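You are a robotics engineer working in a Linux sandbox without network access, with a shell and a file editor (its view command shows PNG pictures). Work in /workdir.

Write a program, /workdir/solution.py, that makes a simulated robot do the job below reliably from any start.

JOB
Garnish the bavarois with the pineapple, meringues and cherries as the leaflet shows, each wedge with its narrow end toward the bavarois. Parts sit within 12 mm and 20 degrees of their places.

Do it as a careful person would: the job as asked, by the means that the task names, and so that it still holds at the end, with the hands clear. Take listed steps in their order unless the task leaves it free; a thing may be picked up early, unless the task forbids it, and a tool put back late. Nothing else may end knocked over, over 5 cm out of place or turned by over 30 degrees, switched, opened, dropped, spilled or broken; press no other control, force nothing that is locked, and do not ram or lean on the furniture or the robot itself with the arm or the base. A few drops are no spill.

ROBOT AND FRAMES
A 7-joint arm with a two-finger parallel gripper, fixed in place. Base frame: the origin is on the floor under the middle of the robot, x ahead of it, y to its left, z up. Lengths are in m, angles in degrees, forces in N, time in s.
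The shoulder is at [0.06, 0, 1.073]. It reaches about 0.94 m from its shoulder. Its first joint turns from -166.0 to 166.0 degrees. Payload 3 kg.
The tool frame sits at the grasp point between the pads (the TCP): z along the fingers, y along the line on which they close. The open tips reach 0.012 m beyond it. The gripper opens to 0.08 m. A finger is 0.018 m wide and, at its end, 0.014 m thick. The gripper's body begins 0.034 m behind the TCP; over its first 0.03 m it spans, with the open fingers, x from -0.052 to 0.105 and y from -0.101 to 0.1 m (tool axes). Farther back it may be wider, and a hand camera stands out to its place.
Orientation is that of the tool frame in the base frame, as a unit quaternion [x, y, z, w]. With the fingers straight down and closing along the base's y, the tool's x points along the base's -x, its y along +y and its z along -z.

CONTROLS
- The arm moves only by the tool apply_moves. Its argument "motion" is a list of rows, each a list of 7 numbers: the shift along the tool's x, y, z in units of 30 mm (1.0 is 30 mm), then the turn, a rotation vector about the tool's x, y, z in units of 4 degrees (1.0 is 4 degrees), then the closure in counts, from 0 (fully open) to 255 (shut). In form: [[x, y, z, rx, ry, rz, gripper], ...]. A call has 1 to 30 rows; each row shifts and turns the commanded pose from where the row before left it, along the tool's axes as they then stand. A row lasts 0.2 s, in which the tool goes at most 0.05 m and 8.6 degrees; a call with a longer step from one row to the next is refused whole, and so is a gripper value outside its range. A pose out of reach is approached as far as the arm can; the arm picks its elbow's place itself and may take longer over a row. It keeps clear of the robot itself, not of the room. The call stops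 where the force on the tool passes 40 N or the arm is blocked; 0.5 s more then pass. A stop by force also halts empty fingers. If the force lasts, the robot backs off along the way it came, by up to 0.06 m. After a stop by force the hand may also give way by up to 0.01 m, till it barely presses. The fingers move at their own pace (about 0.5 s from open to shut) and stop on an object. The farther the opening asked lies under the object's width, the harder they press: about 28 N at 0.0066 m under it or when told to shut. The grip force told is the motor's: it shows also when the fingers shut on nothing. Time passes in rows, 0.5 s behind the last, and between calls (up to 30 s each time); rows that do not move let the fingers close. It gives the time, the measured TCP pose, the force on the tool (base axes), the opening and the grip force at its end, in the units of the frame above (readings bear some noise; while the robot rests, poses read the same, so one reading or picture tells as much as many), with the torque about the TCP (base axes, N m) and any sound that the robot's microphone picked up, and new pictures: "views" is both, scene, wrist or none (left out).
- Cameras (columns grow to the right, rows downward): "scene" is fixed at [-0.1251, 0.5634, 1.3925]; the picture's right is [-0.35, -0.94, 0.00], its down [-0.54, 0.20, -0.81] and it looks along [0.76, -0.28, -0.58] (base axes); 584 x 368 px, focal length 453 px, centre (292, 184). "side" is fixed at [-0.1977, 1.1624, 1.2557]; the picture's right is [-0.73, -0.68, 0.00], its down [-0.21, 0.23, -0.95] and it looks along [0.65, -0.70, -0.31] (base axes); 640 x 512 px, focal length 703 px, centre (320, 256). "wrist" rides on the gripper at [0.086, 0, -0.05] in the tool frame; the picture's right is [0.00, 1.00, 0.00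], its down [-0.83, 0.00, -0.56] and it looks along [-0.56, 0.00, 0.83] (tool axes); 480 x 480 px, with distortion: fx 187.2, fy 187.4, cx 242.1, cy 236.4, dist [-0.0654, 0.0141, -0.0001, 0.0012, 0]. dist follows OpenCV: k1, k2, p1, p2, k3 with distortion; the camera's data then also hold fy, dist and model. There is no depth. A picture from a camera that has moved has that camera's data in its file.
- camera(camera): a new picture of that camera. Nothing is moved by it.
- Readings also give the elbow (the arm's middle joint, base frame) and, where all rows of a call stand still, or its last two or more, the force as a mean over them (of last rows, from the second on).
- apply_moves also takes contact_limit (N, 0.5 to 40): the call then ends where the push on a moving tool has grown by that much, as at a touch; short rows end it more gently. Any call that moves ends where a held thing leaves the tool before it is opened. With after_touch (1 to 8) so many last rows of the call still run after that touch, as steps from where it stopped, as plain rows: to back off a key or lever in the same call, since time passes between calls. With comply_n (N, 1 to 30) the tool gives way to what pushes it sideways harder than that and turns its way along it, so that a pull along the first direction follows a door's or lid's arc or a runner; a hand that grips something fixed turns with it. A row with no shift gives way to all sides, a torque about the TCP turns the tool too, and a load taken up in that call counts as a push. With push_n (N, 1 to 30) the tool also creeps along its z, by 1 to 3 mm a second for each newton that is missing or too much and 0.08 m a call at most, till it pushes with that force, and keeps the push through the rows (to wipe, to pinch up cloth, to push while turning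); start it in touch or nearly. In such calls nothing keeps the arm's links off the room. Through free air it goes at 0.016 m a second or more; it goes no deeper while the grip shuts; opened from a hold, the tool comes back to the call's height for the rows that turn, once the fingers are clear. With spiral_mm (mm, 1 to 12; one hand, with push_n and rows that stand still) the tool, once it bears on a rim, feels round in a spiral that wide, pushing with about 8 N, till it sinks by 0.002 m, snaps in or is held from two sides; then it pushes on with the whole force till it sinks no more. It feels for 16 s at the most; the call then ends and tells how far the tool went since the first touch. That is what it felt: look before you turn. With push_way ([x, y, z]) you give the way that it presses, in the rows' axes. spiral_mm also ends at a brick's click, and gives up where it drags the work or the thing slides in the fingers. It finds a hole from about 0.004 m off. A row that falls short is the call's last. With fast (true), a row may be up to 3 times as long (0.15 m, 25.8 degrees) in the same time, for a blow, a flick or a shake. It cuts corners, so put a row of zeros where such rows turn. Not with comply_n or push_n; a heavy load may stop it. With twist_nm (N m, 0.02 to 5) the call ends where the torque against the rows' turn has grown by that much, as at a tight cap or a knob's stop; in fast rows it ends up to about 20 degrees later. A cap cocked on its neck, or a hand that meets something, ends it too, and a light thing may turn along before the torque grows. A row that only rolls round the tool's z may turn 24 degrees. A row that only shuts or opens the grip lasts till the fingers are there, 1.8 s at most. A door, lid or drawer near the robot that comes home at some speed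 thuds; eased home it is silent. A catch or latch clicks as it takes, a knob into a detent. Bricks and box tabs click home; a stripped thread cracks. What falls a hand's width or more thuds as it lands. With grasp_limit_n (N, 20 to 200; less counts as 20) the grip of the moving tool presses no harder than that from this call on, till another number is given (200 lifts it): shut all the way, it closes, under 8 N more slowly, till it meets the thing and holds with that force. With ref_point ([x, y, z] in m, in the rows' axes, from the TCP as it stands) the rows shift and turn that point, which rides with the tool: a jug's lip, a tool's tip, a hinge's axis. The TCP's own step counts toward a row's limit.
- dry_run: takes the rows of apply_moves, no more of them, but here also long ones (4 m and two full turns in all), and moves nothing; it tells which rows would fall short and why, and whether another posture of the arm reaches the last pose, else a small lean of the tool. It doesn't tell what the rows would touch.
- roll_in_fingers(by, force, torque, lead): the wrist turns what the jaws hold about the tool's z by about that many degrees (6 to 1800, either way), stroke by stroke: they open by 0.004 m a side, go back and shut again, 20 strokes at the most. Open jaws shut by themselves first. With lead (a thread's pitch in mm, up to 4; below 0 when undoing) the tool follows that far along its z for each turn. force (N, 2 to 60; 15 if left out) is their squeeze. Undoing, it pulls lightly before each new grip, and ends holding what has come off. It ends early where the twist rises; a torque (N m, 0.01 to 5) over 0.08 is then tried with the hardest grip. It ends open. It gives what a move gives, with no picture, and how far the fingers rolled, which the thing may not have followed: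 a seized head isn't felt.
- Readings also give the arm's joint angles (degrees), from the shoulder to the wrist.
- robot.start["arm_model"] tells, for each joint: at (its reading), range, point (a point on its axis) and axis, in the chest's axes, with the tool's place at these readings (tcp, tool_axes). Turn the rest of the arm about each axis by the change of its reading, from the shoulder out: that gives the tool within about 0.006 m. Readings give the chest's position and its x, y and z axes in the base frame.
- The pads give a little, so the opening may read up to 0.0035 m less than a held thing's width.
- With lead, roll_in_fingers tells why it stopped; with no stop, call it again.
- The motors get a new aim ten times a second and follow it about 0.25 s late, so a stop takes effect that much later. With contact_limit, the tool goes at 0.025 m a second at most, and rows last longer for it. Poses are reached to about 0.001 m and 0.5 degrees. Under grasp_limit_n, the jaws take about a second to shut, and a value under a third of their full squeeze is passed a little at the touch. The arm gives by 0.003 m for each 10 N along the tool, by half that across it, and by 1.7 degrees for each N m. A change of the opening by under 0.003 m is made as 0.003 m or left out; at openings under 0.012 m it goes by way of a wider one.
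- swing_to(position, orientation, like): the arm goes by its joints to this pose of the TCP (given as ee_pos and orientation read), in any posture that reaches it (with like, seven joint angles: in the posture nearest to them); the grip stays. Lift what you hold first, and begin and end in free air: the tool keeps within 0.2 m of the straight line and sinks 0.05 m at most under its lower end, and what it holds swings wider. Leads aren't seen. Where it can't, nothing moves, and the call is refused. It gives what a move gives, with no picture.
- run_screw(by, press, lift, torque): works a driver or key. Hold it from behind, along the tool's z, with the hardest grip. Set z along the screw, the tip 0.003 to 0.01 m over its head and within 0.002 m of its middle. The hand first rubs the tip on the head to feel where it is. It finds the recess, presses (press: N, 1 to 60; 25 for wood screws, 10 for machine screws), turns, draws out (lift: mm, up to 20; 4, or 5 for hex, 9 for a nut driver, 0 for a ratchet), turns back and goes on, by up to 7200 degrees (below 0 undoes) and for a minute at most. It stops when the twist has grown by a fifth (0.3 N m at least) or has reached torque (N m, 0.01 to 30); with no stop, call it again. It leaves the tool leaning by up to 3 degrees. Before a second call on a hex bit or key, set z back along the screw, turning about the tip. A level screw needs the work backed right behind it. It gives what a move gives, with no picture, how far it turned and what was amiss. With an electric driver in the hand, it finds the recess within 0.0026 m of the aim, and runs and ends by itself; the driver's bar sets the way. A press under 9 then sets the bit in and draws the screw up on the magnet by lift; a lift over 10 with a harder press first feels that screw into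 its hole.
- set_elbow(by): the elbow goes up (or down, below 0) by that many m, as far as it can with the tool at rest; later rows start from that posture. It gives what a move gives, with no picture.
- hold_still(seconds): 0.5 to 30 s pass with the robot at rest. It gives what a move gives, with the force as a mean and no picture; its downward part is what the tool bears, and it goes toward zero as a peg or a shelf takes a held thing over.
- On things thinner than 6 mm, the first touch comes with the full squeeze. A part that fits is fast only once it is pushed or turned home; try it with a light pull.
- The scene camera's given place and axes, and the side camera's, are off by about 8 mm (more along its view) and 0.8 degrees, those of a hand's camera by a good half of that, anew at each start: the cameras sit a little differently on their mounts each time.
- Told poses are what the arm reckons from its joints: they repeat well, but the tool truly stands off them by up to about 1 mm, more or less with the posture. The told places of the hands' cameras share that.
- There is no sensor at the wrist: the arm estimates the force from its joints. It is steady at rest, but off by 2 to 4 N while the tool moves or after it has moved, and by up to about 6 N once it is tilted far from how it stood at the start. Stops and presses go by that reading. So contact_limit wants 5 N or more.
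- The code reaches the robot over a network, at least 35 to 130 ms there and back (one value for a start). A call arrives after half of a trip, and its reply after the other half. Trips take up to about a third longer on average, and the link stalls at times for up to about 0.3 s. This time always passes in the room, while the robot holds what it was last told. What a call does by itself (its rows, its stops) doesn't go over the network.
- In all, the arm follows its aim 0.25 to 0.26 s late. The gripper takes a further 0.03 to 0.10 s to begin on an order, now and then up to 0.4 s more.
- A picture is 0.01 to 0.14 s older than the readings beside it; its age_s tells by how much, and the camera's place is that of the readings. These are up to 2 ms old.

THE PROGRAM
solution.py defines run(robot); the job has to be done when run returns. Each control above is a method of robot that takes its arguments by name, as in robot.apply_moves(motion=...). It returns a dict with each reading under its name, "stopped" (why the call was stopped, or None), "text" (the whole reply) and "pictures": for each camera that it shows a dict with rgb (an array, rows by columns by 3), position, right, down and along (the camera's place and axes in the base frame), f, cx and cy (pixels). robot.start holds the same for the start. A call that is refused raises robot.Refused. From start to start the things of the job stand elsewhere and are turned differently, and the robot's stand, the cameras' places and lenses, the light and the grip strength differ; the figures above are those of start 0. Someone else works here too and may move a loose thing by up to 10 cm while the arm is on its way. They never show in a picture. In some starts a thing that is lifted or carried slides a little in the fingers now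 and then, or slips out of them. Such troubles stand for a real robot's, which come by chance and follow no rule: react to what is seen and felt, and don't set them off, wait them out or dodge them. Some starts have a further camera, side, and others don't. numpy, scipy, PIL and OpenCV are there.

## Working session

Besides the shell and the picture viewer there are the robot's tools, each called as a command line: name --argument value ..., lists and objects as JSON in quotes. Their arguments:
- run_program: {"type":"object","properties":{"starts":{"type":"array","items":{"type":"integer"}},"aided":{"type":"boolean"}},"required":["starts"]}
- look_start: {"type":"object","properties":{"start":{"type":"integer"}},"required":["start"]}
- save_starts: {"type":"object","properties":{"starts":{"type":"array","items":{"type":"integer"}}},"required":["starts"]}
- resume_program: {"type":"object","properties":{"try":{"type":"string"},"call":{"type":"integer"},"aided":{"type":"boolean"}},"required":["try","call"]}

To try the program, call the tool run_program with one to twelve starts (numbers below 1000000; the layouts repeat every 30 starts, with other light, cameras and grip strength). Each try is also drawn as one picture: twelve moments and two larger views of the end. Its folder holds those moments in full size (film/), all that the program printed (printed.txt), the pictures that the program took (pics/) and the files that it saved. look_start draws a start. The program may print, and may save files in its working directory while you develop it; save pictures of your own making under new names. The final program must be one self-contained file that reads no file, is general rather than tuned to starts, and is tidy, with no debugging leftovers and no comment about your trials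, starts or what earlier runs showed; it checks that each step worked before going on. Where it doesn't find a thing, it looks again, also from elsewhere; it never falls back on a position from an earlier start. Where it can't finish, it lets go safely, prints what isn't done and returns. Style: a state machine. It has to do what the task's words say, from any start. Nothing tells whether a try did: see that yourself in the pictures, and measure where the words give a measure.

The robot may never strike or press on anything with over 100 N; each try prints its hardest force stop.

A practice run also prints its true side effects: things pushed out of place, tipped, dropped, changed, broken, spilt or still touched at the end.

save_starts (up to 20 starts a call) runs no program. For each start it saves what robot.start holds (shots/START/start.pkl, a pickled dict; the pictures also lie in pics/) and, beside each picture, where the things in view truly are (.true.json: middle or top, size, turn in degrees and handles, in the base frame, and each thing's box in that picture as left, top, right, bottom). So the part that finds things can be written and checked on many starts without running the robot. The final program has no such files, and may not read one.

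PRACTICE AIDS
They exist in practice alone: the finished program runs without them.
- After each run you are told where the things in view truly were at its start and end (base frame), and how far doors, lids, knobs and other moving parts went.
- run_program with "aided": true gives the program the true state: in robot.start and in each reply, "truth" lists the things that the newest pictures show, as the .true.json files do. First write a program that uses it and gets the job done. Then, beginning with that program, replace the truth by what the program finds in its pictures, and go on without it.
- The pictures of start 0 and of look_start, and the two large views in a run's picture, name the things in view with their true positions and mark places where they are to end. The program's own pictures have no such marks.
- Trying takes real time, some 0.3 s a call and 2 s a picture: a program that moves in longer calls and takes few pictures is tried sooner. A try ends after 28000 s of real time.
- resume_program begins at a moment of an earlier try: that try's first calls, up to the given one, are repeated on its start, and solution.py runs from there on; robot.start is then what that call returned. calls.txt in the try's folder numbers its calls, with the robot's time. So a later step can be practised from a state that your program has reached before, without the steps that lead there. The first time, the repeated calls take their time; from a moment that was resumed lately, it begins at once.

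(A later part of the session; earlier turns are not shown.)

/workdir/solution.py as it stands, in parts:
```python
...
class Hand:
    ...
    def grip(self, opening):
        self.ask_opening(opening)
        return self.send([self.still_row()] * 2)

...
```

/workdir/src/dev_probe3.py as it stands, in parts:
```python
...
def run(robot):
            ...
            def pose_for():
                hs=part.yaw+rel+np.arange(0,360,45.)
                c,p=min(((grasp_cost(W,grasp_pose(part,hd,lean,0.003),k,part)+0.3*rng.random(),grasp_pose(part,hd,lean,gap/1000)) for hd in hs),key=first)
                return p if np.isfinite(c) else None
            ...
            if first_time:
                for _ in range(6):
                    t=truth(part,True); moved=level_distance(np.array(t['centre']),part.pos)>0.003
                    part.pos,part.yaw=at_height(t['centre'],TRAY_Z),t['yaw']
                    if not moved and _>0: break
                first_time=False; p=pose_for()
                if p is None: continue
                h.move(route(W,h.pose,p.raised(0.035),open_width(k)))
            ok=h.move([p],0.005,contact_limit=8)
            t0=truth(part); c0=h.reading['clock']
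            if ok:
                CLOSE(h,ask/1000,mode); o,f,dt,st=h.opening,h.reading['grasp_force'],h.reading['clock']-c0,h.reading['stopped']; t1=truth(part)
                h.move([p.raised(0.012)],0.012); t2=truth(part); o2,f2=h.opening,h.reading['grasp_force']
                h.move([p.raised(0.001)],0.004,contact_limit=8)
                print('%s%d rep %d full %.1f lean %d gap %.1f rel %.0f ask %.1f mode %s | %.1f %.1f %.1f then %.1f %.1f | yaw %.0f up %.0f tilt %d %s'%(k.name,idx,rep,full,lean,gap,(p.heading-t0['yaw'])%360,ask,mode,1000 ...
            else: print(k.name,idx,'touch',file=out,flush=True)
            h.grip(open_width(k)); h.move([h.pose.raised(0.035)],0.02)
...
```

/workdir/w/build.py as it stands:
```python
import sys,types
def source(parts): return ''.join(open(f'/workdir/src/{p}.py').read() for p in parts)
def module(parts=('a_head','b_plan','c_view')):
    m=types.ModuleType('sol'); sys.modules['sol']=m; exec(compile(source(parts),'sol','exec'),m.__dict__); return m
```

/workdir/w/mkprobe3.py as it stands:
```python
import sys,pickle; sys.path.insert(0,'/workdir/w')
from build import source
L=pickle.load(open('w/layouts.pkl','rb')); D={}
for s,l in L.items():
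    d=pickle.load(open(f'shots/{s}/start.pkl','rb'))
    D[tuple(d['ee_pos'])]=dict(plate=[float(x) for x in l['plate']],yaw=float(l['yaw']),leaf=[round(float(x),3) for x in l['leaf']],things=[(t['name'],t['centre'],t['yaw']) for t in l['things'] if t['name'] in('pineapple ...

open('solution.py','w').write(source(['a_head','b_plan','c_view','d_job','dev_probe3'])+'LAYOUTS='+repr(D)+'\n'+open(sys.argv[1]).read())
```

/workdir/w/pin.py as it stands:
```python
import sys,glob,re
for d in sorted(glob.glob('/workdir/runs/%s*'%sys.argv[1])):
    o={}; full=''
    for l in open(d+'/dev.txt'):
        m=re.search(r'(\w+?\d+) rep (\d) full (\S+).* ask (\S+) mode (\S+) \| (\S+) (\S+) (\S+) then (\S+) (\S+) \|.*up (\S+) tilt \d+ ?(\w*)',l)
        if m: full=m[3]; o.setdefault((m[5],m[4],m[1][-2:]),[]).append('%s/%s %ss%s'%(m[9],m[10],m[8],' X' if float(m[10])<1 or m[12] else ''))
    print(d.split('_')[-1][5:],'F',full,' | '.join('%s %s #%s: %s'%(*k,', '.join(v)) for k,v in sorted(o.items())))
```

run_program --starts '[32,29,89,119,20,62,92,122,34,64]' --aided true

```text
start 32: the program ran to its end; ended at 104 s after 64 calls; force stops 0; side effects: garnish meringue0 broken; garnish meringue2 broken; garnish meringue3 broken; picture: runs/023_start32/film.png
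truly, at the start (base frame, m): pineapple ring middle [0.338, 0.486, 0.751], turned -66.0 degrees; pineapple wedge middle [0.218, 0.384, 0.752], turned -46.0 degrees; meringue middle [0.803, 0.035, 0.757], turned -46.0 degrees; cocktail cherry middle [0.718, -0.048, 0.753], turned -46.0 degrees; pineapple wedge middle [0.182, 0.467, 0.752], turned 34.0 degrees; meringue middle [0.741, 0.1, 0.757], turned -46.0 degrees; cocktail cherry middle [0.655, 0.017, 0.753], turned -46.0 degrees; pineapple wedge middle [0.284, 0.413, 0.752], turned 139.0 degrees; meringue middle [0.759, -0.008, 0.757], turned -46.0 degrees; cocktail cherry middle [0.679, -0.084, 0.753], turned -46.0 degrees; pineapple wedge middle [0.248, 0.496, 0.752], turned -126.0 degrees; meringue middle [0.696, 0.057, 0.757], turned -46.0 degrees; cocktail cherry middle [0.617, -0.02, 0.753], turned -46.0 degrees; baking tray middle [0.269, 0.456, 0.746], turned -66.0 degrees; leaflet middle [0.616, 0.546, 0.873], turned -55.0 degrees; bavarois middle [0.518, 0.214, 0.779], turned -45.0 degrees
truly, at the end (base frame, m): pineapple ring middle [0.338, 0.486, 0.751], turned -66.0 degrees; pineapple wedge middle [0.218, 0.384, 0.752], turned -46.0 degrees; meringue middle [0.801, 0.035, 0.757], turned -46.0 degrees; cocktail cherry middle [0.718, -0.048, 0.753], turned -46.0 degrees; pineapple wedge middle [0.182, 0.467, 0.752], turned 34.0 degrees; meringue middle [0.739, 0.101, 0.757], turned -46.0 degrees; cocktail cherry middle [0.655, 0.017, 0.753], turned -46.0 degrees; pineapple wedge middle [0.284, 0.413, 0.752], turned 139.0 degrees; meringue middle [0.758, -0.008, 0.757], turned -46.0 degrees; cocktail cherry middle [0.679, -0.084, 0.753], turned -46.0 degrees; pineapple wedge middle [0.248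, 0.496, 0.752], turned -126.0 degrees; meringue middle [0.696, 0.057, 0.757], turned -46.0 degrees; cocktail cherry middle [0.617, -0.02, 0.753], turned -46.0 degrees; baking tray middle [0.711, 0.008, 0.746], turned -46.0 degrees; bavarois middle [0.518, 0.214, 0.779], turned -45.0 degrees

start 29: the program ran to its end; ended at 114 s after 72 calls; force stops 0; side effects: garnish meringue0 broken; garnish meringue3 broken; picture: runs/023_start29/film.png
truly, at the start (base frame, m): pineapple ring middle [0.417, 0.478, 0.751], turned -35.0 degrees; pineapple wedge middle [0.366, 0.329, 0.752], turned -15.0 degrees; meringue middle [0.887, 0.057, 0.757], turned -40.0 degrees; cocktail cherry middle [0.811, -0.034, 0.753], turned -40.0 degrees; pineapple wedge middle [0.293, 0.382, 0.752], turned 65.0 degrees; meringue middle [0.818, 0.115, 0.757], turned -40.0 degrees; cocktail cherry middle [0.742, 0.024, 0.753], turned -40.0 degrees; pineapple wedge middle [0.408, 0.388, 0.752], turned 170.0 degrees; meringue middle [0.848, 0.01, 0.757], turned -40.0 degrees; cocktail cherry middle [0.777, -0.075, 0.753], turned -40.0 degrees; pineapple wedge middle [0.335, 0.44, 0.752], turned -95.0 degrees; meringue middle [0.778, 0.067, 0.757], turned -40.0 degrees; cocktail cherry middle [0.708, -0.017, 0.753], turned -40.0 degrees; baking tray middle [0.373, 0.417, 0.746], turned -35.0 degrees
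truly, at the end (base frame, m): pineapple ring middle [0.417, 0.478, 0.751], turned -35.0 degrees; pineapple wedge middle [0.366, 0.329, 0.752], turned -15.0 degrees; meringue middle [0.887, 0.057, 0.757], turned -40.0 degrees; cocktail cherry middle [0.811, -0.034, 0.753], turned -40.0 degrees; pineapple wedge middle [0.293, 0.382, 0.752], turned 65.0 degrees; meringue middle [0.819, 0.114, 0.757], turned -39.0 degrees; cocktail cherry middle [0.742, 0.024, 0.753], turned -40.0 degrees; pineapple wedge middle [0.408, 0.388, 0.752], turned 170.0 degrees; meringue middle [0.85, 0.009, 0.757], turned -40.0 degrees; cocktail cherry middle [0.777, -0.075, 0.753], turned -40.0 degrees; pineapple wedge middle [0.335, 0.44, 0.752], turned -95.0 degrees; meringue middle [0.779, 0.067, 0.757], turned -41.0 degrees; cocktail cherry middle [0.708, -0.017, 0.753], turned -40.0 degrees; baking tray middle [0.798, 0.021, 0.746], turned -40.0 degrees; bavarois middle [0.589, 0.214, 0.779], turned -45.0 degrees

start 89: the program ran to its end; ended at 113 s after 72 calls; force stops 0; side effects: garnish meringue1 broken; picture: runs/023_start89/film.png
truly, at the start (base frame, m): pineapple ring middle [0.417, 0.478, 0.751], turned -35.0 degrees; pineapple wedge middle [0.366, 0.33, 0.752], turned -15.0 degrees; meringue middle [0.887, 0.058, 0.757], turned -40.0 degrees; cocktail cherry middle [0.811, -0.034, 0.753], turned -40.0 degrees; pineapple wedge middle [0.293, 0.382, 0.752], turned 65.0 degrees; meringue middle [0.818, 0.115, 0.757], turned -40.0 degrees; cocktail cherry middle [0.742, 0.024, 0.753], turned -40.0 degrees; pineapple wedge middle [0.408, 0.388, 0.752], turned 170.0 degrees; meringue middle [0.848, 0.01, 0.757], turned -40.0 degrees; cocktail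 cherry middle [0.777, -0.075, 0.753], turned -40.0 degrees; pineapple wedge middle [0.335, 0.44, 0.752], turned -95.0 degrees; meringue middle [0.778, 0.068, 0.757], turned -40.0 degrees; cocktail cherry middle [0.708, -0.017, 0.753], turned -40.0 degrees; baking tray middle [0.373, 0.417, 0.746], turned -35.0 degrees
truly, at the end (base frame, m): pineapple ring middle [0.417, 0.478, 0.751], turned -35.0 degrees; pineapple wedge middle [0.366, 0.33, 0.752], turned -15.0 degrees; meringue middle [0.888, 0.059, 0.757], turned -39.0 degrees; cocktail cherry middle [0.811, -0.034, 0.753], turned -40.0 degrees; pineapple wedge middle [0.293, 0.382, 0.752], turned 65.0 degrees; meringue middle [0.818, 0.115, 0.757], turned -40.0 degrees; cocktail cherry middle [0.742, 0.024, 0.753], turned -40.0 degrees; pineapple wedge middle [0.408, 0.388, 0.752], turned 170.0 degrees; meringue middle [0.848, 0.011, 0.757], turned -39.0 degrees; cocktail cherry middle [0.777, -0.075, 0.753], turned -40.0 degrees; pineapple wedge middle [0.335, 0.44, 0.752], turned -95.0 degrees; meringue middle [0.779, 0.069, 0.757], turned -39.0 degrees; cocktail cherry middle [0.708, -0.017, 0.753], turned -40.0 degrees; baking tray middle [0.798, 0.021, 0.746], turned -40.0 degrees; bavarois middle [0.589, 0.214, 0.779], turned -45.0 degrees

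start 119: the program ran to its end; ended at 105 s after 72 calls; force stops 0; side effects: none; picture: runs/023_start119/film.png
truly, at the start (base frame, m): pineapple ring middle [0.417, 0.478, 0.751], turned -35.0 degrees; pineapple wedge middle [0.366, 0.329, 0.752], turned -15.0 degrees; meringue middle [0.887, 0.057, 0.757], turned -40.0 degrees; cocktail cherry middle [0.811, -0.034, 0.753], turned -40.0 degrees; pineapple wedge middle [0.293, 0.382, 0.752], turned 65.0 degrees; meringue middle [0.818, 0.115, 0.757], turned -40.0 degrees; cocktail cherry middle [0.742, 0.024, 0.753], turned -40.0 degrees; pineapple wedge middle [0.408, 0.388, 0.752], turned 170.0 degrees; meringue middle [0.848, 0.01, 0.757], turned -40.0 degrees; cocktail cherry middle [0.777, -0.075, 0.753], turned -40.0 degrees; pineapple wedge middle [0.335, 0.44, 0.752], turned -95.0 degrees; meringue middle [0.778, 0.067, 0.757], turned -40.0 degrees; cocktail cherry middle [0.708, -0.017, 0.753], turned -40.0 degrees; bavarois middle [0.589, 0.214, 0.779], turned -45.0 degrees; baking tray middle [0.798, 0.021, 0.746], turned -40.0 degrees
truly, at the end (base frame, m): pineapple ring middle [0.417, 0.478, 0.751], turned -35.0 degrees; pineapple wedge middle [0.366, 0.329, 0.752], turned -15.0 degrees; meringue middle [0.888, 0.057, 0.757], turned -40.0 degrees; cocktail cherry middle [0.811, -0.034, 0.753], turned -40.0 degrees; pineapple wedge middle [0.293, 0.382, 0.752], turned 65.0 degrees; meringue middle [0.852, 0.077, 0.757], turned -40.0 degrees; cocktail cherry middle [0.742, 0.024, 0.753], turned -40.0 degrees; pineapple wedge middle [0.408, 0.388, 0.752], turned 170.0 degrees; meringue middle [0.847, 0.011, 0.757], turned -41.0 degrees; cocktail cherry middle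 [0.777, -0.075, 0.753], turned -40.0 degrees; pineapple wedge middle [0.335, 0.44, 0.752], turned -95.0 degrees; meringue middle [0.778, 0.068, 0.757], turned -40.0 degrees; cocktail cherry middle [0.708, -0.017, 0.753], turned -40.0 degrees; baking tray middle [0.798, 0.021, 0.746], turned -40.0 degrees; bavarois middle [0.589, 0.214, 0.779], turned -45.0 degrees

start 20: the program ran to its end; ended at 83 s after 55 calls; force stops 0; side effects: garnish meringue1 broken; picture: runs/023_start20/film.png
truly, at the start (base frame, m): pineapple ring middle [0.028, 0.672, 0.751], turned -2.0 degrees; pineapple wedge middle [0.068, 0.521, 0.752], turned 18.0 degrees; meringue middle [0.696, 0.621, 0.757], turned -3.0 degrees; cocktail cherry middle [0.69, 0.502, 0.753], turned -3.0 degrees; pineapple wedge middle [-0.021, 0.523, 0.752], turned 98.0 degrees; meringue middle [0.606, 0.625, 0.757], turned -3.0 degrees; cocktail cherry middle [0.601, 0.506, 0.753], turned -3.0 degrees; pineapple wedge middle [0.071, 0.593, 0.752], turned -157.0 degrees; meringue middle [0.693, 0.559, 0.757], turned -3.0 degrees; cocktail cherry middle [0.688, 0.449, 0.753], turned -3.0 degrees; pineapple wedge middle [-0.019, 0.595, 0.752], turned -62.0 degrees; meringue middle [0.603, 0.563, 0.757], turned -3.0 degrees; cocktail cherry middle [0.598, 0.453, 0.753], turned -3.0 degrees; bavarois middle [0.365, 0.568, 0.779], turned 0.0 degrees
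truly, at the end (base frame, m): pineapple ring middle [0.028, 0.672, 0.751], turned -2.0 degrees; pineapple wedge middle [0.068, 0.521, 0.752], turned 18.0 degrees; meringue middle [0.696, 0.621, 0.757], turned -3.0 degrees; cocktail cherry middle [0.69, 0.502, 0.753], turned -3.0 degrees; pineapple wedge middle [-0.021, 0.523, 0.752], turned 98.0 degrees; meringue middle [0.608, 0.624, 0.757], turned -2.0 degrees; cocktail cherry middle [0.601, 0.506, 0.753], turned -3.0 degrees; pineapple wedge middle [0.071, 0.593, 0.752], turned -157.0 degrees; meringue middle [0.694, 0.559, 0.757], turned -3.0 degrees; cocktail cherry middle [0.688, 0.449, 0.753], turned -3.0 degrees; pineapple wedge middle [-0.019, 0.595, 0.752], turned -62.0 degrees; meringue middle [0.603, 0.561, 0.757], turned -2.0 degrees; cocktail cherry middle [0.598, 0.453, 0.753], turned -3.0 degrees; baking tray middle [0.647, 0.538, 0.746], turned -3.0 degrees; bavarois middle [0.365, 0.568, 0.779], turned 0.0 degrees

start 62: the program ran to its end; ended at 123 s after 66 calls; force stops 0; side effects: garnish meringue3 broken; picture: runs/023_start62/film.png
truly, at the start (base frame, m): pineapple ring middle [0.338, 0.486, 0.751], turned -66.0 degrees; pineapple wedge middle [0.218, 0.385, 0.752], turned -46.0 degrees; meringue middle [0.803, 0.035, 0.757], turned -46.0 degrees; cocktail cherry middle [0.718, -0.047, 0.753], turned -46.0 degrees; pineapple wedge middle [0.182, 0.467, 0.752], turned 34.0 degrees; meringue middle [0.741, 0.1, 0.757], turned -46.0 degrees; cocktail cherry middle [0.655, 0.017, 0.753], turned -46.0 degrees; pineapple wedge middle [0.284, 0.413, 0.752], turned 139.0 degrees; meringue middle [0.759, -0.008, 0.757], turned -46.0 degrees; cocktail cherry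 middle [0.679, -0.084, 0.753], turned -46.0 degrees; pineapple wedge middle [0.248, 0.496, 0.752], turned -126.0 degrees; meringue middle [0.696, 0.057, 0.757], turned -46.0 degrees; cocktail cherry middle [0.617, -0.02, 0.753], turned -46.0 degrees
truly, at the end (base frame, m): pineapple ring middle [0.338, 0.486, 0.751], turned -66.0 degrees; pineapple wedge middle [0.218, 0.385, 0.752], turned -46.0 degrees; meringue middle [0.763, 0.069, 0.757], turned -42.0 degrees; cocktail cherry middle [0.718, -0.047, 0.753], turned -46.0 degrees; pineapple wedge middle [0.182, 0.467, 0.752], turned 34.0 degrees; meringue middle [0.741, 0.1, 0.757], turned -46.0 degrees; cocktail cherry middle [0.655, 0.017, 0.753], turned -46.0 degrees; pineapple wedge middle [0.284, 0.413, 0.752], turned 139.0 degrees; meringue middle [0.759, -0.008, 0.757], turned -46.0 degrees; cocktail cherry middle [0.679, -0.084, 0.753], turned -46.0 degrees; pineapple wedge middle [0.248, 0.496, 0.752], turned -126.0 degrees; meringue middle [0.697, 0.057, 0.757], turned -47.0 degrees; cocktail cherry middle [0.617, -0.02, 0.753], turned -46.0 degrees; baking tray middle [0.711, 0.009, 0.746], turned -46.0 degrees; bavarois middle [0.518, 0.214, 0.779], turned -45.0 degrees

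start 92: the program ran to its end; ended at 116 s after 68 calls; force stops 0; side effects: none; picture: runs/023_start92/film.png
truly, at the start (base frame, m): pineapple ring middle [0.338, 0.486, 0.751], turned -66.0 degrees; pineapple wedge middle [0.218, 0.384, 0.752], turned -46.0 degrees; meringue middle [0.803, 0.035, 0.757], turned -46.0 degrees; cocktail cherry middle [0.718, -0.048, 0.753], turned -46.0 degrees; pineapple wedge middle [0.182, 0.467, 0.752], turned 34.0 degrees; meringue middle [0.741, 0.1, 0.757], turned -46.0 degrees; cocktail cherry middle [0.655, 0.017, 0.753], turned -46.0 degrees; pineapple wedge middle [0.284, 0.413, 0.752], turned 139.0 degrees; meringue middle [0.759, -0.008, 0.757], turned -46.0 degrees; cocktail cherry middle [0.679, -0.084, 0.753], turned -46.0 degrees; pineapple wedge middle [0.248, 0.496, 0.752], turned -126.0 degrees; meringue middle [0.696, 0.057, 0.757], turned -46.0 degrees; cocktail cherry middle [0.617, -0.02, 0.753], turned -46.0 degrees; bavarois middle [0.518, 0.214, 0.779], turned -45.0 degrees; leaflet middle [0.616, 0.546, 0.873], turned -55.0 degrees; baking tray middle [0.269, 0.456, 0.746], turned -66.0 degrees
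truly, at the end (base frame, m): pineapple ring middle [0.338, 0.486, 0.751], turned -66.0 degrees; pineapple wedge middle [0.218, 0.384, 0.752], turned -46.0 degrees; meringue middle [0.803, 0.036, 0.757], turned -48.0 degrees; cocktail cherry middle [0.718, -0.048, 0.753], turned -46.0 degrees; pineapple wedge middle [0.182, 0.467, 0.752], turned 34.0 degrees; meringue middle [0.738, 0.1, 0.757], turned -46.0 degrees; cocktail cherry middle [0.655, 0.017, 0.753], turned -46.0 degrees; pineapple wedge middle [0.284, 0.413, 0.752], turned 139.0 degrees; meringue middle [0.759, -0.006, 0.757], turned -47.0 degrees; cocktail cherry middle [0.679, -0.084, 0.753], turned -46.0 degrees; pineapple wedge middle [0.248, 0.496, 0.752], turned -126.0 degrees; meringue middle [0.758, 0.054, 0.757], turned -40.0 degrees; cocktail cherry middle [0.617, -0.02, 0.753], turned -46.0 degrees; baking tray middle [0.711, 0.008, 0.746], turned -46.0 degrees; bavarois middle [0.518, 0.214, 0.779], turned -45.0 degrees

start 122: the program ran to its end; ended at 111 s after 71 calls; force stops 0; side effects: none; picture: runs/023_start122/film.png
truly, at the start (base frame, m): pineapple ring middle [0.338, 0.486, 0.751], turned -66.0 degrees; pineapple wedge middle [0.218, 0.384, 0.752], turned -46.0 degrees; meringue middle [0.803, 0.035, 0.757], turned -46.0 degrees; cocktail cherry middle [0.718, -0.048, 0.753], turned -46.0 degrees; pineapple wedge middle [0.182, 0.467, 0.752], turned 34.0 degrees; meringue middle [0.741, 0.1, 0.757], turned -46.0 degrees; cocktail cherry middle [0.655, 0.017, 0.753], turned -46.0 degrees; pineapple wedge middle [0.284, 0.413, 0.752], turned 139.0 degrees; meringue middle [0.759, -0.008, 0.757], turned -46.0 degrees; cocktail cherry middle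 [0.679, -0.084, 0.753], turned -46.0 degrees; pineapple wedge middle [0.248, 0.496, 0.752], turned -126.0 degrees; meringue middle [0.696, 0.057, 0.757], turned -46.0 degrees; cocktail cherry middle [0.617, -0.02, 0.753], turned -46.0 degrees
truly, at the end (base frame, m): pineapple ring middle [0.338, 0.486, 0.751], turned -66.0 degrees; pineapple wedge middle [0.218, 0.384, 0.752], turned -46.0 degrees; meringue middle [0.804, 0.035, 0.757], turned -46.0 degrees; cocktail cherry middle [0.718, -0.048, 0.753], turned -46.0 degrees; pineapple wedge middle [0.182, 0.467, 0.752], turned 34.0 degrees; meringue middle [0.741, 0.1, 0.757], turned -46.0 degrees; cocktail cherry middle [0.655, 0.017, 0.753], turned -46.0 degrees; pineapple wedge middle [0.284, 0.413, 0.752], turned 139.0 degrees; meringue middle [0.758, -0.006, 0.757], turned -48.0 degrees; cocktail cherry middle [0.679, -0.084, 0.753], turned -46.0 degrees; pineapple wedge middle [0.248, 0.496, 0.752], turned -126.0 degrees; meringue middle [0.696, 0.058, 0.757], turned -46.0 degrees; cocktail cherry middle [0.617, -0.02, 0.753], turned -46.0 degrees; baking tray middle [0.711, 0.008, 0.746], turned -46.0 degrees; bavarois middle [0.518, 0.214, 0.779], turned -45.0 degrees; white pizza box right back ear middle [0.65, 0.073, 0.556], turned to 0.0 degrees (shut 90.0, open 0.0)
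truly, parts that move: white pizza box right lid wing turns from 90 (shut) to 0 (open) degrees: 0 at the start, 0 to 0 on the way, 0 at the end; white pizza box right back ear turns from 90 (shut) to 0 (open) degrees: 0 at the start, 0 to 0 on the way, 0 at the end

start 34: the program ran to its end; ended at 92 s after 53 calls; force stops 0; side effects: none; picture: runs/023_start34/film.png
truly, at the start (base frame, m): pineapple ring middle [0.024, 0.597, 0.751], turned -4.0 degrees; pineapple wedge middle [0.058, 0.444, 0.752], turned 16.0 degrees; meringue middle [0.649, 0.62, 0.757], turned 8.0 degrees; cocktail cherry middle [0.666, 0.502, 0.753], turned 8.0 degrees; pineapple wedge middle [-0.032, 0.451, 0.752], turned 96.0 degrees; meringue middle [0.56, 0.607, 0.757], turned 8.0 degrees; cocktail cherry middle [0.577, 0.489, 0.753], turned 8.0 degrees; pineapple wedge middle [0.063, 0.515, 0.752], turned -159.0 degrees; meringue middle [0.658, 0.559, 0.757], turned 8.0 degrees; cocktail cherry middle [0.674, 0.45, 0.753], turned 8.0 degrees; pineapple wedge middle [-0.026, 0.522, 0.752], turned -64.0 degrees; meringue middle [0.569, 0.546, 0.757], turned 8.0 degrees; cocktail cherry middle [0.585, 0.437, 0.753], turned 8.0 degrees
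truly, at the end (base frame, m): pineapple ring middle [0.024, 0.597, 0.751], turned -4.0 degrees; pineapple wedge middle [0.058, 0.444, 0.752], turned 16.0 degrees; meringue middle [0.65, 0.62, 0.757], turned 8.0 degrees; cocktail cherry middle [0.666, 0.503, 0.753], turned 8.0 degrees; pineapple wedge middle [-0.032, 0.451, 0.752], turned 96.0 degrees; meringue middle [0.558, 0.61, 0.757], turned 9.0 degrees; cocktail cherry middle [0.577, 0.49, 0.753], turned 8.0 degrees; pineapple wedge middle [0.063, 0.515, 0.752], turned -159.0 degrees; meringue middle [0.656, 0.562, 0.757], turned 6.0 degrees; cocktail cherry middle [0.674, 0.45, 0.753], turned 8.0 degrees; pineapple wedge middle [-0.026, 0.522, 0.752], turned -64.0 degrees; meringue middle [0.622, 0.515, 0.757], turned 2.0 degrees; cocktail cherry middle [0.585, 0.437, 0.753], turned 8.0 degrees; baking tray middle [0.617, 0.53, 0.746], turned 8.0 degrees; bavarois middle [0.315, 0.518, 0.779], turned 0.0 degrees

start 64: the program ran to its end; ended at 114 s after 73 calls; force stops 0; side effects: none; picture: runs/023_start64/film.png
truly, at the start (base frame, m): pineapple ring middle [0.024, 0.597, 0.751], turned -4.0 degrees; pineapple wedge middle [0.058, 0.444, 0.752], turned 16.0 degrees; meringue middle [0.649, 0.62, 0.757], turned 8.0 degrees; cocktail cherry middle [0.666, 0.502, 0.753], turned 8.0 degrees; pineapple wedge middle [-0.032, 0.451, 0.752], turned 96.0 degrees; meringue middle [0.56, 0.607, 0.757], turned 8.0 degrees; cocktail cherry middle [0.577, 0.49, 0.753], turned 8.0 degrees; pineapple wedge middle [0.063, 0.515, 0.752], turned -159.0 degrees; meringue middle [0.658, 0.559, 0.757], turned 8.0 degrees; cocktail cherry middle [0.673, 0.45, 0.753], turned 8.0 degrees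; pineapple wedge middle [-0.027, 0.522, 0.752], turned -64.0 degrees; meringue middle [0.569, 0.546, 0.757], turned 8.0 degrees; cocktail cherry middle [0.584, 0.437, 0.753], turned 8.0 degrees
truly, at the end (base frame, m): pineapple ring middle [0.024, 0.597, 0.751], turned -4.0 degrees; pineapple wedge middle [0.058, 0.444, 0.752], turned 16.0 degrees; meringue middle [0.649, 0.62, 0.757], turned 10.0 degrees; cocktail cherry middle [0.666, 0.502, 0.753], turned 8.0 degrees; pineapple wedge middle [-0.032, 0.451, 0.752], turned 96.0 degrees; meringue middle [0.559, 0.604, 0.757], turned 10.0 degrees; cocktail cherry middle [0.577, 0.49, 0.753], turned 8.0 degrees; pineapple wedge middle [0.063, 0.515, 0.752], turned -159.0 degrees; meringue middle [0.658, 0.559, 0.757], turned 7.0 degrees; cocktail cherry middle [0.673, 0.45, 0.753], turned 8.0 degrees; pineapple wedge middle [-0.027, 0.522, 0.752], turned -64.0 degrees; meringue middle [0.568, 0.545, 0.757], turned 8.0 degrees; cocktail cherry middle [0.584, 0.437, 0.753], turned 8.0 degrees; baking tray middle [0.617, 0.53, 0.746], turned 8.0 degrees; bavarois middle [0.315, 0.518, 0.779], turned 0.0 degrees
```

```bash
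cd /workdir; python3 w/pin.py 023
```

```text
119 F 31.8 limit 23.6 #e2: 25.2/9.5 1.8s, 25.5/8.4 1.5s | plain 23.6 #11: 25.5/10.2 1.0s, 25.5/8.6 1.2s | ramp 23.6 #e5: 25.2/7.7 2.0s, 24.8/7.2 2.2s | slow 23.6 #e8: 25.5/8.2 2.2s, 25.2/6.9 2.4s
122 F 17.3 limit 23.6 #11: 25.3/6.4 1.7s, 25.2/7.7 1.6s | plain 23.6 #e8: 25.2/8.4 1.8s, 25.3/8.2 1.2s | ramp 23.6 #e5: 25.3/6.5 2.6s, 24.8/7.3 2.2s | slow 23.6 #e2: 25.7/8.4 2.6s, 25.5/8.5 2.7s
20 F 30.9 limit 23.6 #e8: 24.3/6.9 1.4s, 24.8/6.3 1.5s | ramp 23.6 #11: 24.8/8.0 2.5s, 24.5/7.8 2.5s | slow 23.6 #e5: 24.3/6.5 2.2s, 24.5/5.7 2.4s
29 F 31.1 limit 23.6 #e5: 24.4/8.6 1.6s, 24.4/8.2 1.8s | plain 23.6 #e2: 25.0/9.6 1.2s, 23.8/0.0 1.6s X | ramp 23.6 #11: 24.6/10.8 1.9s, 23.8/0.0 2.3s X | slow 23.6 #e8: 24.8/7.8 2.4s, 24.8/7.6 2.6s
32 F 34.0 limit 23.6 #e5: 24.6/11.1 1.5s, 24.6/10.5 1.9s | plain 23.6 #11: 23.0/10.2 1.2s X, 23.0/7.6 1.4s | ramp 23.6 #e2: 23.0/7.2 2.1s, 23.9/0.0 2.5s X | slow 23.6 #e8: 23.9/0.2 2.8s X
34 F 27.0 plain 23.6 #11: 26.2/10.7 1.1s, 26.0/10.2 1.1s | ramp 23.6 #e8: 25.6/8.5 2.0s, 25.8/8.1 2.1s | slow 23.6 #e5: 25.6/10.2 2.3s
62 F 33.7 limit 23.6 #e5: 25.2/9.3 1.9s, 25.0/7.5 1.8s | plain 23.6 #e8: 24.7/9.1 1.3s, 25.2/9.7 1.3s | ramp 23.6 #11: 23.5/0.1 2.5s X | slow 23.6 #e2: 25.2/10.4 2.3s, 25.4/9.9 2.3s
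64 F 20.3 limit 23.6 #e5: 25.9/7.1 1.4s, 25.9/6.9 1.3s | plain 23.6 #11: 26.2/7.6 1.1s, 26.2/8.4 1.2s | ramp 23.6 #e8: 25.9/8.3 2.1s, 25.6/7.4 2.0s | slow 23.6 #e2: 26.2/6.8 2.3s, 26.2/7.2 2.3s
89 F 16.6 limit 23.6 #e8: 24.8/7.3 1.9s, 24.8/6.1 2.1s | plain 23.6 #e2: 25.1/9.5 1.4s, 25.1/8.6 1.9s | ramp 23.6 #e5: 24.8/5.1 2.7s, 24.8/5.6 2.2s | slow 23.6 #11: 25.1/8.0 2.8s, 25.4/10.6 2.2s
92 F 18.7 limit 23.6 #e2: 24.8/6.7 1.4s, 25.5/8.8 1.5s | plain 23.6 #e5: 25.5/8.9 1.3s | ramp 23.6 #11: 25.5/8.1 2.1s, 25.2/8.6 2.3s | slow 23.6 #e8: 25.2/9.0 2.6s, 25.5/7.3 2.4s
```

```bash
cd /workdir; cat > /tmp/plan.py <<'E'
MODES=[('limit',23.0),('limit',23.6),('limit',24.2),('limit',24.8)]
_o=list(np.random.default_rng().permutation(len(MODES)))
def _plan(r,rep,full):
    if rep==0: _plan.m=MODES[_o.pop()]
    return (20,3,r.uniform(0,45),_plan.m[1],_plan.m[0])
PLAN={'meringue':_plan}
REPS={'meringue':3}
def CLOSE(h,ask,mode):
    h.grip_limit=20; h.grip(ask)
E
sed -i 's/+0.3\*rng.random()/+0.02*rng.random()/; s/ok=h.move(\[p\],0.005,contact_limit=8)/ok=h.move([p],0.005)/' src/dev_probe3.py
python3 w/mkprobe3.py /tmp/plan.py; python3 -c "compile(open('/workdir/solution.py').read(),'s','exec')"
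```

```text
(no output)
```

run_program --starts '[32,29,20,62,4,89]' --aided true

```text
start 32: the program ran to its end; ended at 99 s after 70 calls; force stops 0; side effects: garnish meringue0 broken; garnish meringue1 broken; garnish meringue2 broken; garnish meringue3 broken; picture: runs/024_start32/film.png
truly, at the start (base frame, m): pineapple ring middle [0.338, 0.486, 0.751], turned -66.0 degrees; pineapple wedge middle [0.218, 0.384, 0.752], turned -46.0 degrees; meringue middle [0.803, 0.035, 0.757], turned -46.0 degrees; cocktail cherry middle [0.718, -0.048, 0.753], turned -46.0 degrees; pineapple wedge middle [0.182, 0.467, 0.752], turned 34.0 degrees; meringue middle [0.741, 0.1, 0.757], turned -46.0 degrees; cocktail cherry middle [0.655, 0.017, 0.753], turned -46.0 degrees; pineapple wedge middle [0.284, 0.413, 0.752], turned 139.0 degrees; meringue middle [0.759, -0.008, 0.757], turned -46.0 degrees; cocktail cherry middle [0.679, -0.084, 0.753], turned -46.0 degrees; pineapple wedge middle [0.248, 0.496, 0.752], turned -126.0 degrees; meringue middle [0.696, 0.057, 0.757], turned -46.0 degrees; cocktail cherry middle [0.617, -0.02, 0.753], turned -46.0 degrees; baking tray middle [0.269, 0.456, 0.746], turned -66.0 degrees; leaflet middle [0.616, 0.546, 0.873], turned -55.0 degrees; bavarois middle [0.518, 0.214, 0.779], turned -45.0 degrees
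truly, at the end (base frame, m): pineapple ring middle [0.338, 0.486, 0.751], turned -66.0 degrees; pineapple wedge middle [0.218, 0.384, 0.752], turned -46.0 degrees; meringue middle [0.804, 0.036, 0.757], turned -45.0 degrees; cocktail cherry middle [0.718, -0.048, 0.753], turned -46.0 degrees; pineapple wedge middle [0.182, 0.467, 0.752], turned 34.0 degrees; meringue middle [0.741, 0.1, 0.757], turned -45.0 degrees; cocktail cherry middle [0.655, 0.017, 0.753], turned -46.0 degrees; pineapple wedge middle [0.284, 0.413, 0.752], turned 139.0 degrees; meringue middle [0.759, -0.008, 0.757], turned -46.0 degrees; cocktail cherry middle [0.679, -0.084, 0.753], turned -46.0 degrees; pineapple wedge middle [0.248, 0.496, 0.752], turned -126.0 degrees; meringue middle [0.696, 0.057, 0.757], turned -47.0 degrees; cocktail cherry middle [0.617, -0.02, 0.753], turned -46.0 degrees; baking tray middle [0.711, 0.008, 0.746], turned -46.0 degrees; bavarois middle [0.518, 0.214, 0.779], turned -45.0 degrees

start 29: the program ran to its end; ended at 101 s after 70 calls; force stops 0; side effects: garnish meringue0 broken; garnish meringue2 broken; picture: runs/024_start29/film.png
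truly, at the start (base frame, m): pineapple ring middle [0.417, 0.478, 0.751], turned -35.0 degrees; pineapple wedge middle [0.366, 0.329, 0.752], turned -15.0 degrees; meringue middle [0.887, 0.057, 0.757], turned -40.0 degrees; cocktail cherry middle [0.811, -0.034, 0.753], turned -40.0 degrees; pineapple wedge middle [0.293, 0.382, 0.752], turned 65.0 degrees; meringue middle [0.818, 0.115, 0.757], turned -40.0 degrees; cocktail cherry middle [0.742, 0.024, 0.753], turned -40.0 degrees; pineapple wedge middle [0.408, 0.388, 0.752], turned 170.0 degrees; meringue middle [0.848, 0.01, 0.757], turned -40.0 degrees; cocktail cherry middle [0.777, -0.075, 0.753], turned -40.0 degrees; pineapple wedge middle [0.335, 0.44, 0.752], turned -95.0 degrees; meringue middle [0.778, 0.067, 0.757], turned -40.0 degrees; cocktail cherry middle [0.708, -0.017, 0.753], turned -40.0 degrees; baking tray middle [0.373, 0.417, 0.746], turned -35.0 degrees
truly, at the end (base frame, m): pineapple ring middle [0.417, 0.478, 0.751], turned -35.0 degrees; pineapple wedge middle [0.366, 0.329, 0.752], turned -15.0 degrees; meringue middle [0.886, 0.057, 0.757], turned -33.0 degrees; cocktail cherry middle [0.811, -0.034, 0.753], turned -40.0 degrees; pineapple wedge middle [0.293, 0.382, 0.752], turned 65.0 degrees; meringue middle [0.818, 0.115, 0.757], turned -40.0 degrees; cocktail cherry middle [0.742, 0.024, 0.753], turned -40.0 degrees; pineapple wedge middle [0.408, 0.388, 0.752], turned 170.0 degrees; meringue middle [0.848, 0.01, 0.757], turned -39.0 degrees; cocktail cherry middle [0.777, -0.075, 0.753], turned -40.0 degrees; pineapple wedge middle [0.335, 0.44, 0.752], turned -95.0 degrees; meringue middle [0.779, 0.068, 0.757], turned -41.0 degrees; cocktail cherry middle [0.708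, -0.017, 0.753], turned -40.0 degrees; baking tray middle [0.798, 0.021, 0.746], turned -40.0 degrees; bavarois middle [0.589, 0.214, 0.779], turned -45.0 degrees

start 20: the program ran to its end; ended at 100 s after 67 calls; force stops 0; side effects: garnish meringue1 broken; picture: runs/024_start20/film.png
truly, at the start (base frame, m): pineapple ring middle [0.028, 0.672, 0.751], turned -2.0 degrees; pineapple wedge middle [0.068, 0.521, 0.752], turned 18.0 degrees; meringue middle [0.696, 0.621, 0.757], turned -3.0 degrees; cocktail cherry middle [0.69, 0.502, 0.753], turned -3.0 degrees; pineapple wedge middle [-0.021, 0.523, 0.752], turned 98.0 degrees; meringue middle [0.606, 0.625, 0.757], turned -3.0 degrees; cocktail cherry middle [0.601, 0.506, 0.753], turned -3.0 degrees; pineapple wedge middle [0.071, 0.593, 0.752], turned -157.0 degrees; meringue middle [0.693, 0.559, 0.757], turned -3.0 degrees; cocktail cherry middle [0.688, 0.449, 0.753], turned -3.0 degrees; pineapple wedge middle [-0.019, 0.595, 0.752], turned -62.0 degrees; meringue middle [0.603, 0.563, 0.757], turned -3.0 degrees; cocktail cherry middle [0.598, 0.453, 0.753], turned -3.0 degrees; bavarois middle [0.365, 0.568, 0.779], turned 0.0 degrees
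truly, at the end (base frame, m): pineapple ring middle [0.028, 0.672, 0.751], turned -2.0 degrees; pineapple wedge middle [0.068, 0.521, 0.752], turned 18.0 degrees; meringue middle [0.696, 0.621, 0.757], turned -3.0 degrees; cocktail cherry middle [0.69, 0.502, 0.753], turned -3.0 degrees; pineapple wedge middle [-0.021, 0.523, 0.752], turned 98.0 degrees; meringue middle [0.606, 0.625, 0.757], turned -3.0 degrees; cocktail cherry middle [0.601, 0.506, 0.753], turned -3.0 degrees; pineapple wedge middle [0.071, 0.593, 0.752], turned -157.0 degrees; meringue middle [0.692, 0.56, 0.757], turned -2.0 degrees; cocktail cherry middle [0.688, 0.449, 0.753], turned -3.0 degrees; pineapple wedge middle [-0.019, 0.595, 0.752], turned -62.0 degrees; meringue middle [0.602, 0.564, 0.757], turned -3.0 degrees; cocktail cherry middle [0.598, 0.453, 0.753], turned -3.0 degrees; baking tray middle [0.647, 0.538, 0.746], turned -3.0 degrees; bavarois middle [0.365, 0.568, 0.779], turned 0.0 degrees

start 62: the program ran to its end; ended at 155 s after 97 calls; force stops 0; side effects: none; picture: runs/024_start62/film.png
truly, at the start (base frame, m): pineapple ring middle [0.338, 0.486, 0.751], turned -66.0 degrees; pineapple wedge middle [0.218, 0.385, 0.752], turned -46.0 degrees; meringue middle [0.803, 0.035, 0.757], turned -46.0 degrees; cocktail cherry middle [0.718, -0.047, 0.753], turned -46.0 degrees; pineapple wedge middle [0.182, 0.467, 0.752], turned 34.0 degrees; meringue middle [0.741, 0.1, 0.757], turned -46.0 degrees; cocktail cherry middle [0.655, 0.017, 0.753], turned -46.0 degrees; pineapple wedge middle [0.284, 0.413, 0.752], turned 139.0 degrees; meringue middle [0.759, -0.008, 0.757], turned -46.0 degrees; cocktail cherry middle [0.679, -0.084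, 0.753], turned -46.0 degrees; pineapple wedge middle [0.248, 0.496, 0.752], turned -126.0 degrees; meringue middle [0.696, 0.057, 0.757], turned -46.0 degrees; cocktail cherry middle [0.617, -0.02, 0.753], turned -46.0 degrees
truly, at the end (base frame, m): pineapple ring middle [0.338, 0.486, 0.751], turned -66.0 degrees; pineapple wedge middle [0.218, 0.385, 0.752], turned -46.0 degrees; meringue middle [0.802, 0.035, 0.757], turned -47.0 degrees; cocktail cherry middle [0.718, -0.047, 0.753], turned -46.0 degrees; pineapple wedge middle [0.182, 0.467, 0.752], turned 34.0 degrees; meringue middle [0.742, 0.099, 0.757], turned -47.0 degrees; cocktail cherry middle [0.655, 0.017, 0.753], turned -46.0 degrees; pineapple wedge middle [0.284, 0.413, 0.752], turned 139.0 degrees; meringue middle [0.757, -0.008, 0.757], turned -46.0 degrees; cocktail cherry middle [0.679, -0.084, 0.753], turned -46.0 degrees; pineapple wedge middle [0.248, 0.496, 0.752], turned -126.0 degrees; meringue middle [0.696, 0.056, 0.757], turned -46.0 degrees; cocktail cherry middle [0.617, -0.02, 0.753], turned -46.0 degrees; baking tray middle [0.711, 0.009, 0.746], turned -46.0 degrees; bavarois middle [0.518, 0.214, 0.779], turned -45.0 degrees

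start 4: the program ran to its end; ended at 120 s after 71 calls; force stops 0; side effects: garnish meringue1 broken; garnish meringue2 broken; picture: runs/024_start4/film.png
truly, at the start (base frame, m): pineapple ring middle [0.024, 0.597, 0.751], turned -4.0 degrees; pineapple wedge middle [0.058, 0.444, 0.752], turned 16.0 degrees; meringue middle [0.649, 0.62, 0.757], turned 8.0 degrees; cocktail cherry middle [0.666, 0.502, 0.753], turned 8.0 degrees; pineapple wedge middle [-0.032, 0.451, 0.752], turned 96.0 degrees; meringue middle [0.56, 0.607, 0.757], turned 8.0 degrees; cocktail cherry middle [0.577, 0.49, 0.753], turned 8.0 degrees; pineapple wedge middle [0.063, 0.515, 0.752], turned -159.0 degrees; meringue middle [0.658, 0.559, 0.757], turned 8.0 degrees; cocktail cherry middle [0.673, 0.45, 0.753], turned 8.0 degrees; pineapple wedge middle [-0.027, 0.522, 0.752], turned -64.0 degrees; meringue middle [0.569, 0.546, 0.757], turned 8.0 degrees; cocktail cherry middle [0.584, 0.437, 0.753], turned 8.0 degrees
truly, at the end (base frame, m): pineapple ring middle [0.024, 0.597, 0.751], turned -4.0 degrees; pineapple wedge middle [0.058, 0.444, 0.752], turned 16.0 degrees; meringue middle [0.648, 0.621, 0.757], turned 10.0 degrees; cocktail cherry middle [0.666, 0.503, 0.753], turned 8.0 degrees; pineapple wedge middle [-0.032, 0.451, 0.752], turned 96.0 degrees; meringue middle [0.561, 0.607, 0.757], turned 17.0 degrees; cocktail cherry middle [0.577, 0.49, 0.753], turned 8.0 degrees; pineapple wedge middle [0.063, 0.515, 0.752], turned -159.0 degrees; meringue middle [0.656, 0.558, 0.757], turned -11.0 degrees; cocktail cherry middle [0.674, 0.45, 0.753], turned 8.0 degrees; pineapple wedge middle [-0.027, 0.522, 0.752], turned -64.0 degrees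; meringue middle [0.569, 0.546, 0.757], turned 7.0 degrees; cocktail cherry middle [0.585, 0.437, 0.753], turned 8.0 degrees; baking tray middle [0.617, 0.53, 0.746], turned 8.0 degrees; bavarois middle [0.315, 0.518, 0.779], turned 0.0 degrees

start 89: the program ran to its end; ended at 146 s after 98 calls; force stops 0; side effects: none; picture: runs/024_start89/film.png
truly, at the start (base frame, m): pineapple ring middle [0.417, 0.478, 0.751], turned -35.0 degrees; pineapple wedge middle [0.366, 0.33, 0.752], turned -15.0 degrees; meringue middle [0.887, 0.058, 0.757], turned -40.0 degrees; cocktail cherry middle [0.811, -0.034, 0.753], turned -40.0 degrees; pineapple wedge middle [0.293, 0.382, 0.752], turned 65.0 degrees; meringue middle [0.818, 0.115, 0.757], turned -40.0 degrees; cocktail cherry middle [0.742, 0.024, 0.753], turned -40.0 degrees; pineapple wedge middle [0.408, 0.388, 0.752], turned 170.0 degrees; meringue middle [0.848, 0.01, 0.757], turned -40.0 degrees; cocktail cherry middle [0.777, -0.075, 0.753], turned -40.0 degrees; pineapple wedge middle [0.335, 0.44, 0.752], turned -95.0 degrees; meringue middle [0.778, 0.068, 0.757], turned -40.0 degrees; cocktail cherry middle [0.708, -0.017, 0.753], turned -40.0 degrees; baking tray middle [0.373, 0.417, 0.746], turned -35.0 degrees
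truly, at the end (base frame, m): pineapple ring middle [0.417, 0.478, 0.751], turned -35.0 degrees; pineapple wedge middle [0.366, 0.33, 0.752], turned -15.0 degrees; meringue middle [0.887, 0.06, 0.757], turned -39.0 degrees; cocktail cherry middle [0.811, -0.034, 0.753], turned -40.0 degrees; pineapple wedge middle [0.293, 0.382, 0.752], turned 65.0 degrees; meringue middle [0.818, 0.117, 0.757], turned -40.0 degrees; cocktail cherry middle [0.742, 0.024, 0.753], turned -40.0 degrees; pineapple wedge middle [0.408, 0.388, 0.752], turned 170.0 degrees; meringue middle [0.847, 0.009, 0.757], turned -40.0 degrees; cocktail cherry middle [0.777, -0.075, 0.753], turned -40.0 degrees; pineapple wedge middle [0.335, 0.44, 0.752], turned -95.0 degrees; meringue middle [0.775, 0.069, 0.757], turned -40.0 degrees; cocktail cherry middle [0.708, -0.017, 0.753], turned -40.0 degrees; baking tray middle [0.798, 0.021, 0.746], turned -40.0 degrees; bavarois middle [0.589, 0.214, 0.779], turned -45.0 degrees
```

```bash
cd /workdir; python3 w/pin.py 024
```

```text
20 F 30.9 limit 23.0 #11: 24.5/7.9 2.1s, 24.5/7.8 1.6s, 24.5/6.7 1.6s | limit 23.6 #e5: 24.8/9.1 1.6s, 29.3/0.0 1.5s X | limit 24.2 #e8: 25.0/6.5 2.3s, 24.8/2.8 1.4s, 25.3/5.7 1.4s
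29 F 31.1 limit 23.0 #e5: 24.4/8.4 1.8s, 24.6/8.7 1.6s, 24.1/6.8 1.8s | limit 23.6 #11: 25.0/9.5 1.5s, 25.2/7.7 1.3s, 24.8/10.3 1.7s | limit 24.2 #e2: 24.6/0.2 1.3s X | limit 24.8 #e8: 24.6/0.0 1.8s X
32 F 34.0 limit 23.0 #e5: 23.2/2.9 2.2s X, 23.2/0.0 2.2s X | limit 23.6 #e2: 24.6/11.4 1.7s, 23.7/0.1 2.0s X | limit 24.2 #e8: 25.3/8.3 1.5s, 24.8/7.5 2.0s, 24.4/0.1 1.5s X | limit 24.8 #11: 24.6/0.1 1.8s X
4 F 33.4 limit 23.0 #11: 24.4/11.6 1.9s, 24.9/10.8 1.7s, 24.9/11.7 1.8s | limit 23.6 #e8: 24.9/9.6 1.6s, 23.2/0.1 2.5s X | limit 24.2 #e5: 25.2/9.6 1.6s, 24.4/0.0 1.6s X | limit 24.8 #e2: 26.3/5.9 1.6s
62 F 33.7 limit 23.0 #e2: 24.7/11.2 1.9s, 24.7/7.7 2.0s, 24.7/10.9 1.6s | limit 23.6 #e5: 25.2/9.1 1.8s, 25.2/9.6 1.9s, 24.7/6.5 1.7s | limit 24.2 #e8: 25.2/9.3 1.9s, 25.2/8.0 1.7s, 25.2/7.2 1.6s | limit 24.8 #11: 26.2/7.9 1.6s, 26.2/8.0 1.9s, 25.7/8.4 1.6s
89 F 16.6 limit 23.0 #e5: 24.1/7.6 1.4s, 24.4/8.2 1.4s, 24.4/7.7 2.0s | limit 23.6 #e2: 25.1/8.7 1.9s, 24.8/3.9 1.4s, 25.1/8.3 1.3s | limit 24.2 #11: 26.1/10.3 1.4s, 25.7/10.4 1.6s, 25.7/6.6 1.3s | limit 24.8 #e8: 25.4/4.7 2.1s, 26.1/5.6 1.3s, 26.1/6.5 1.3s
```

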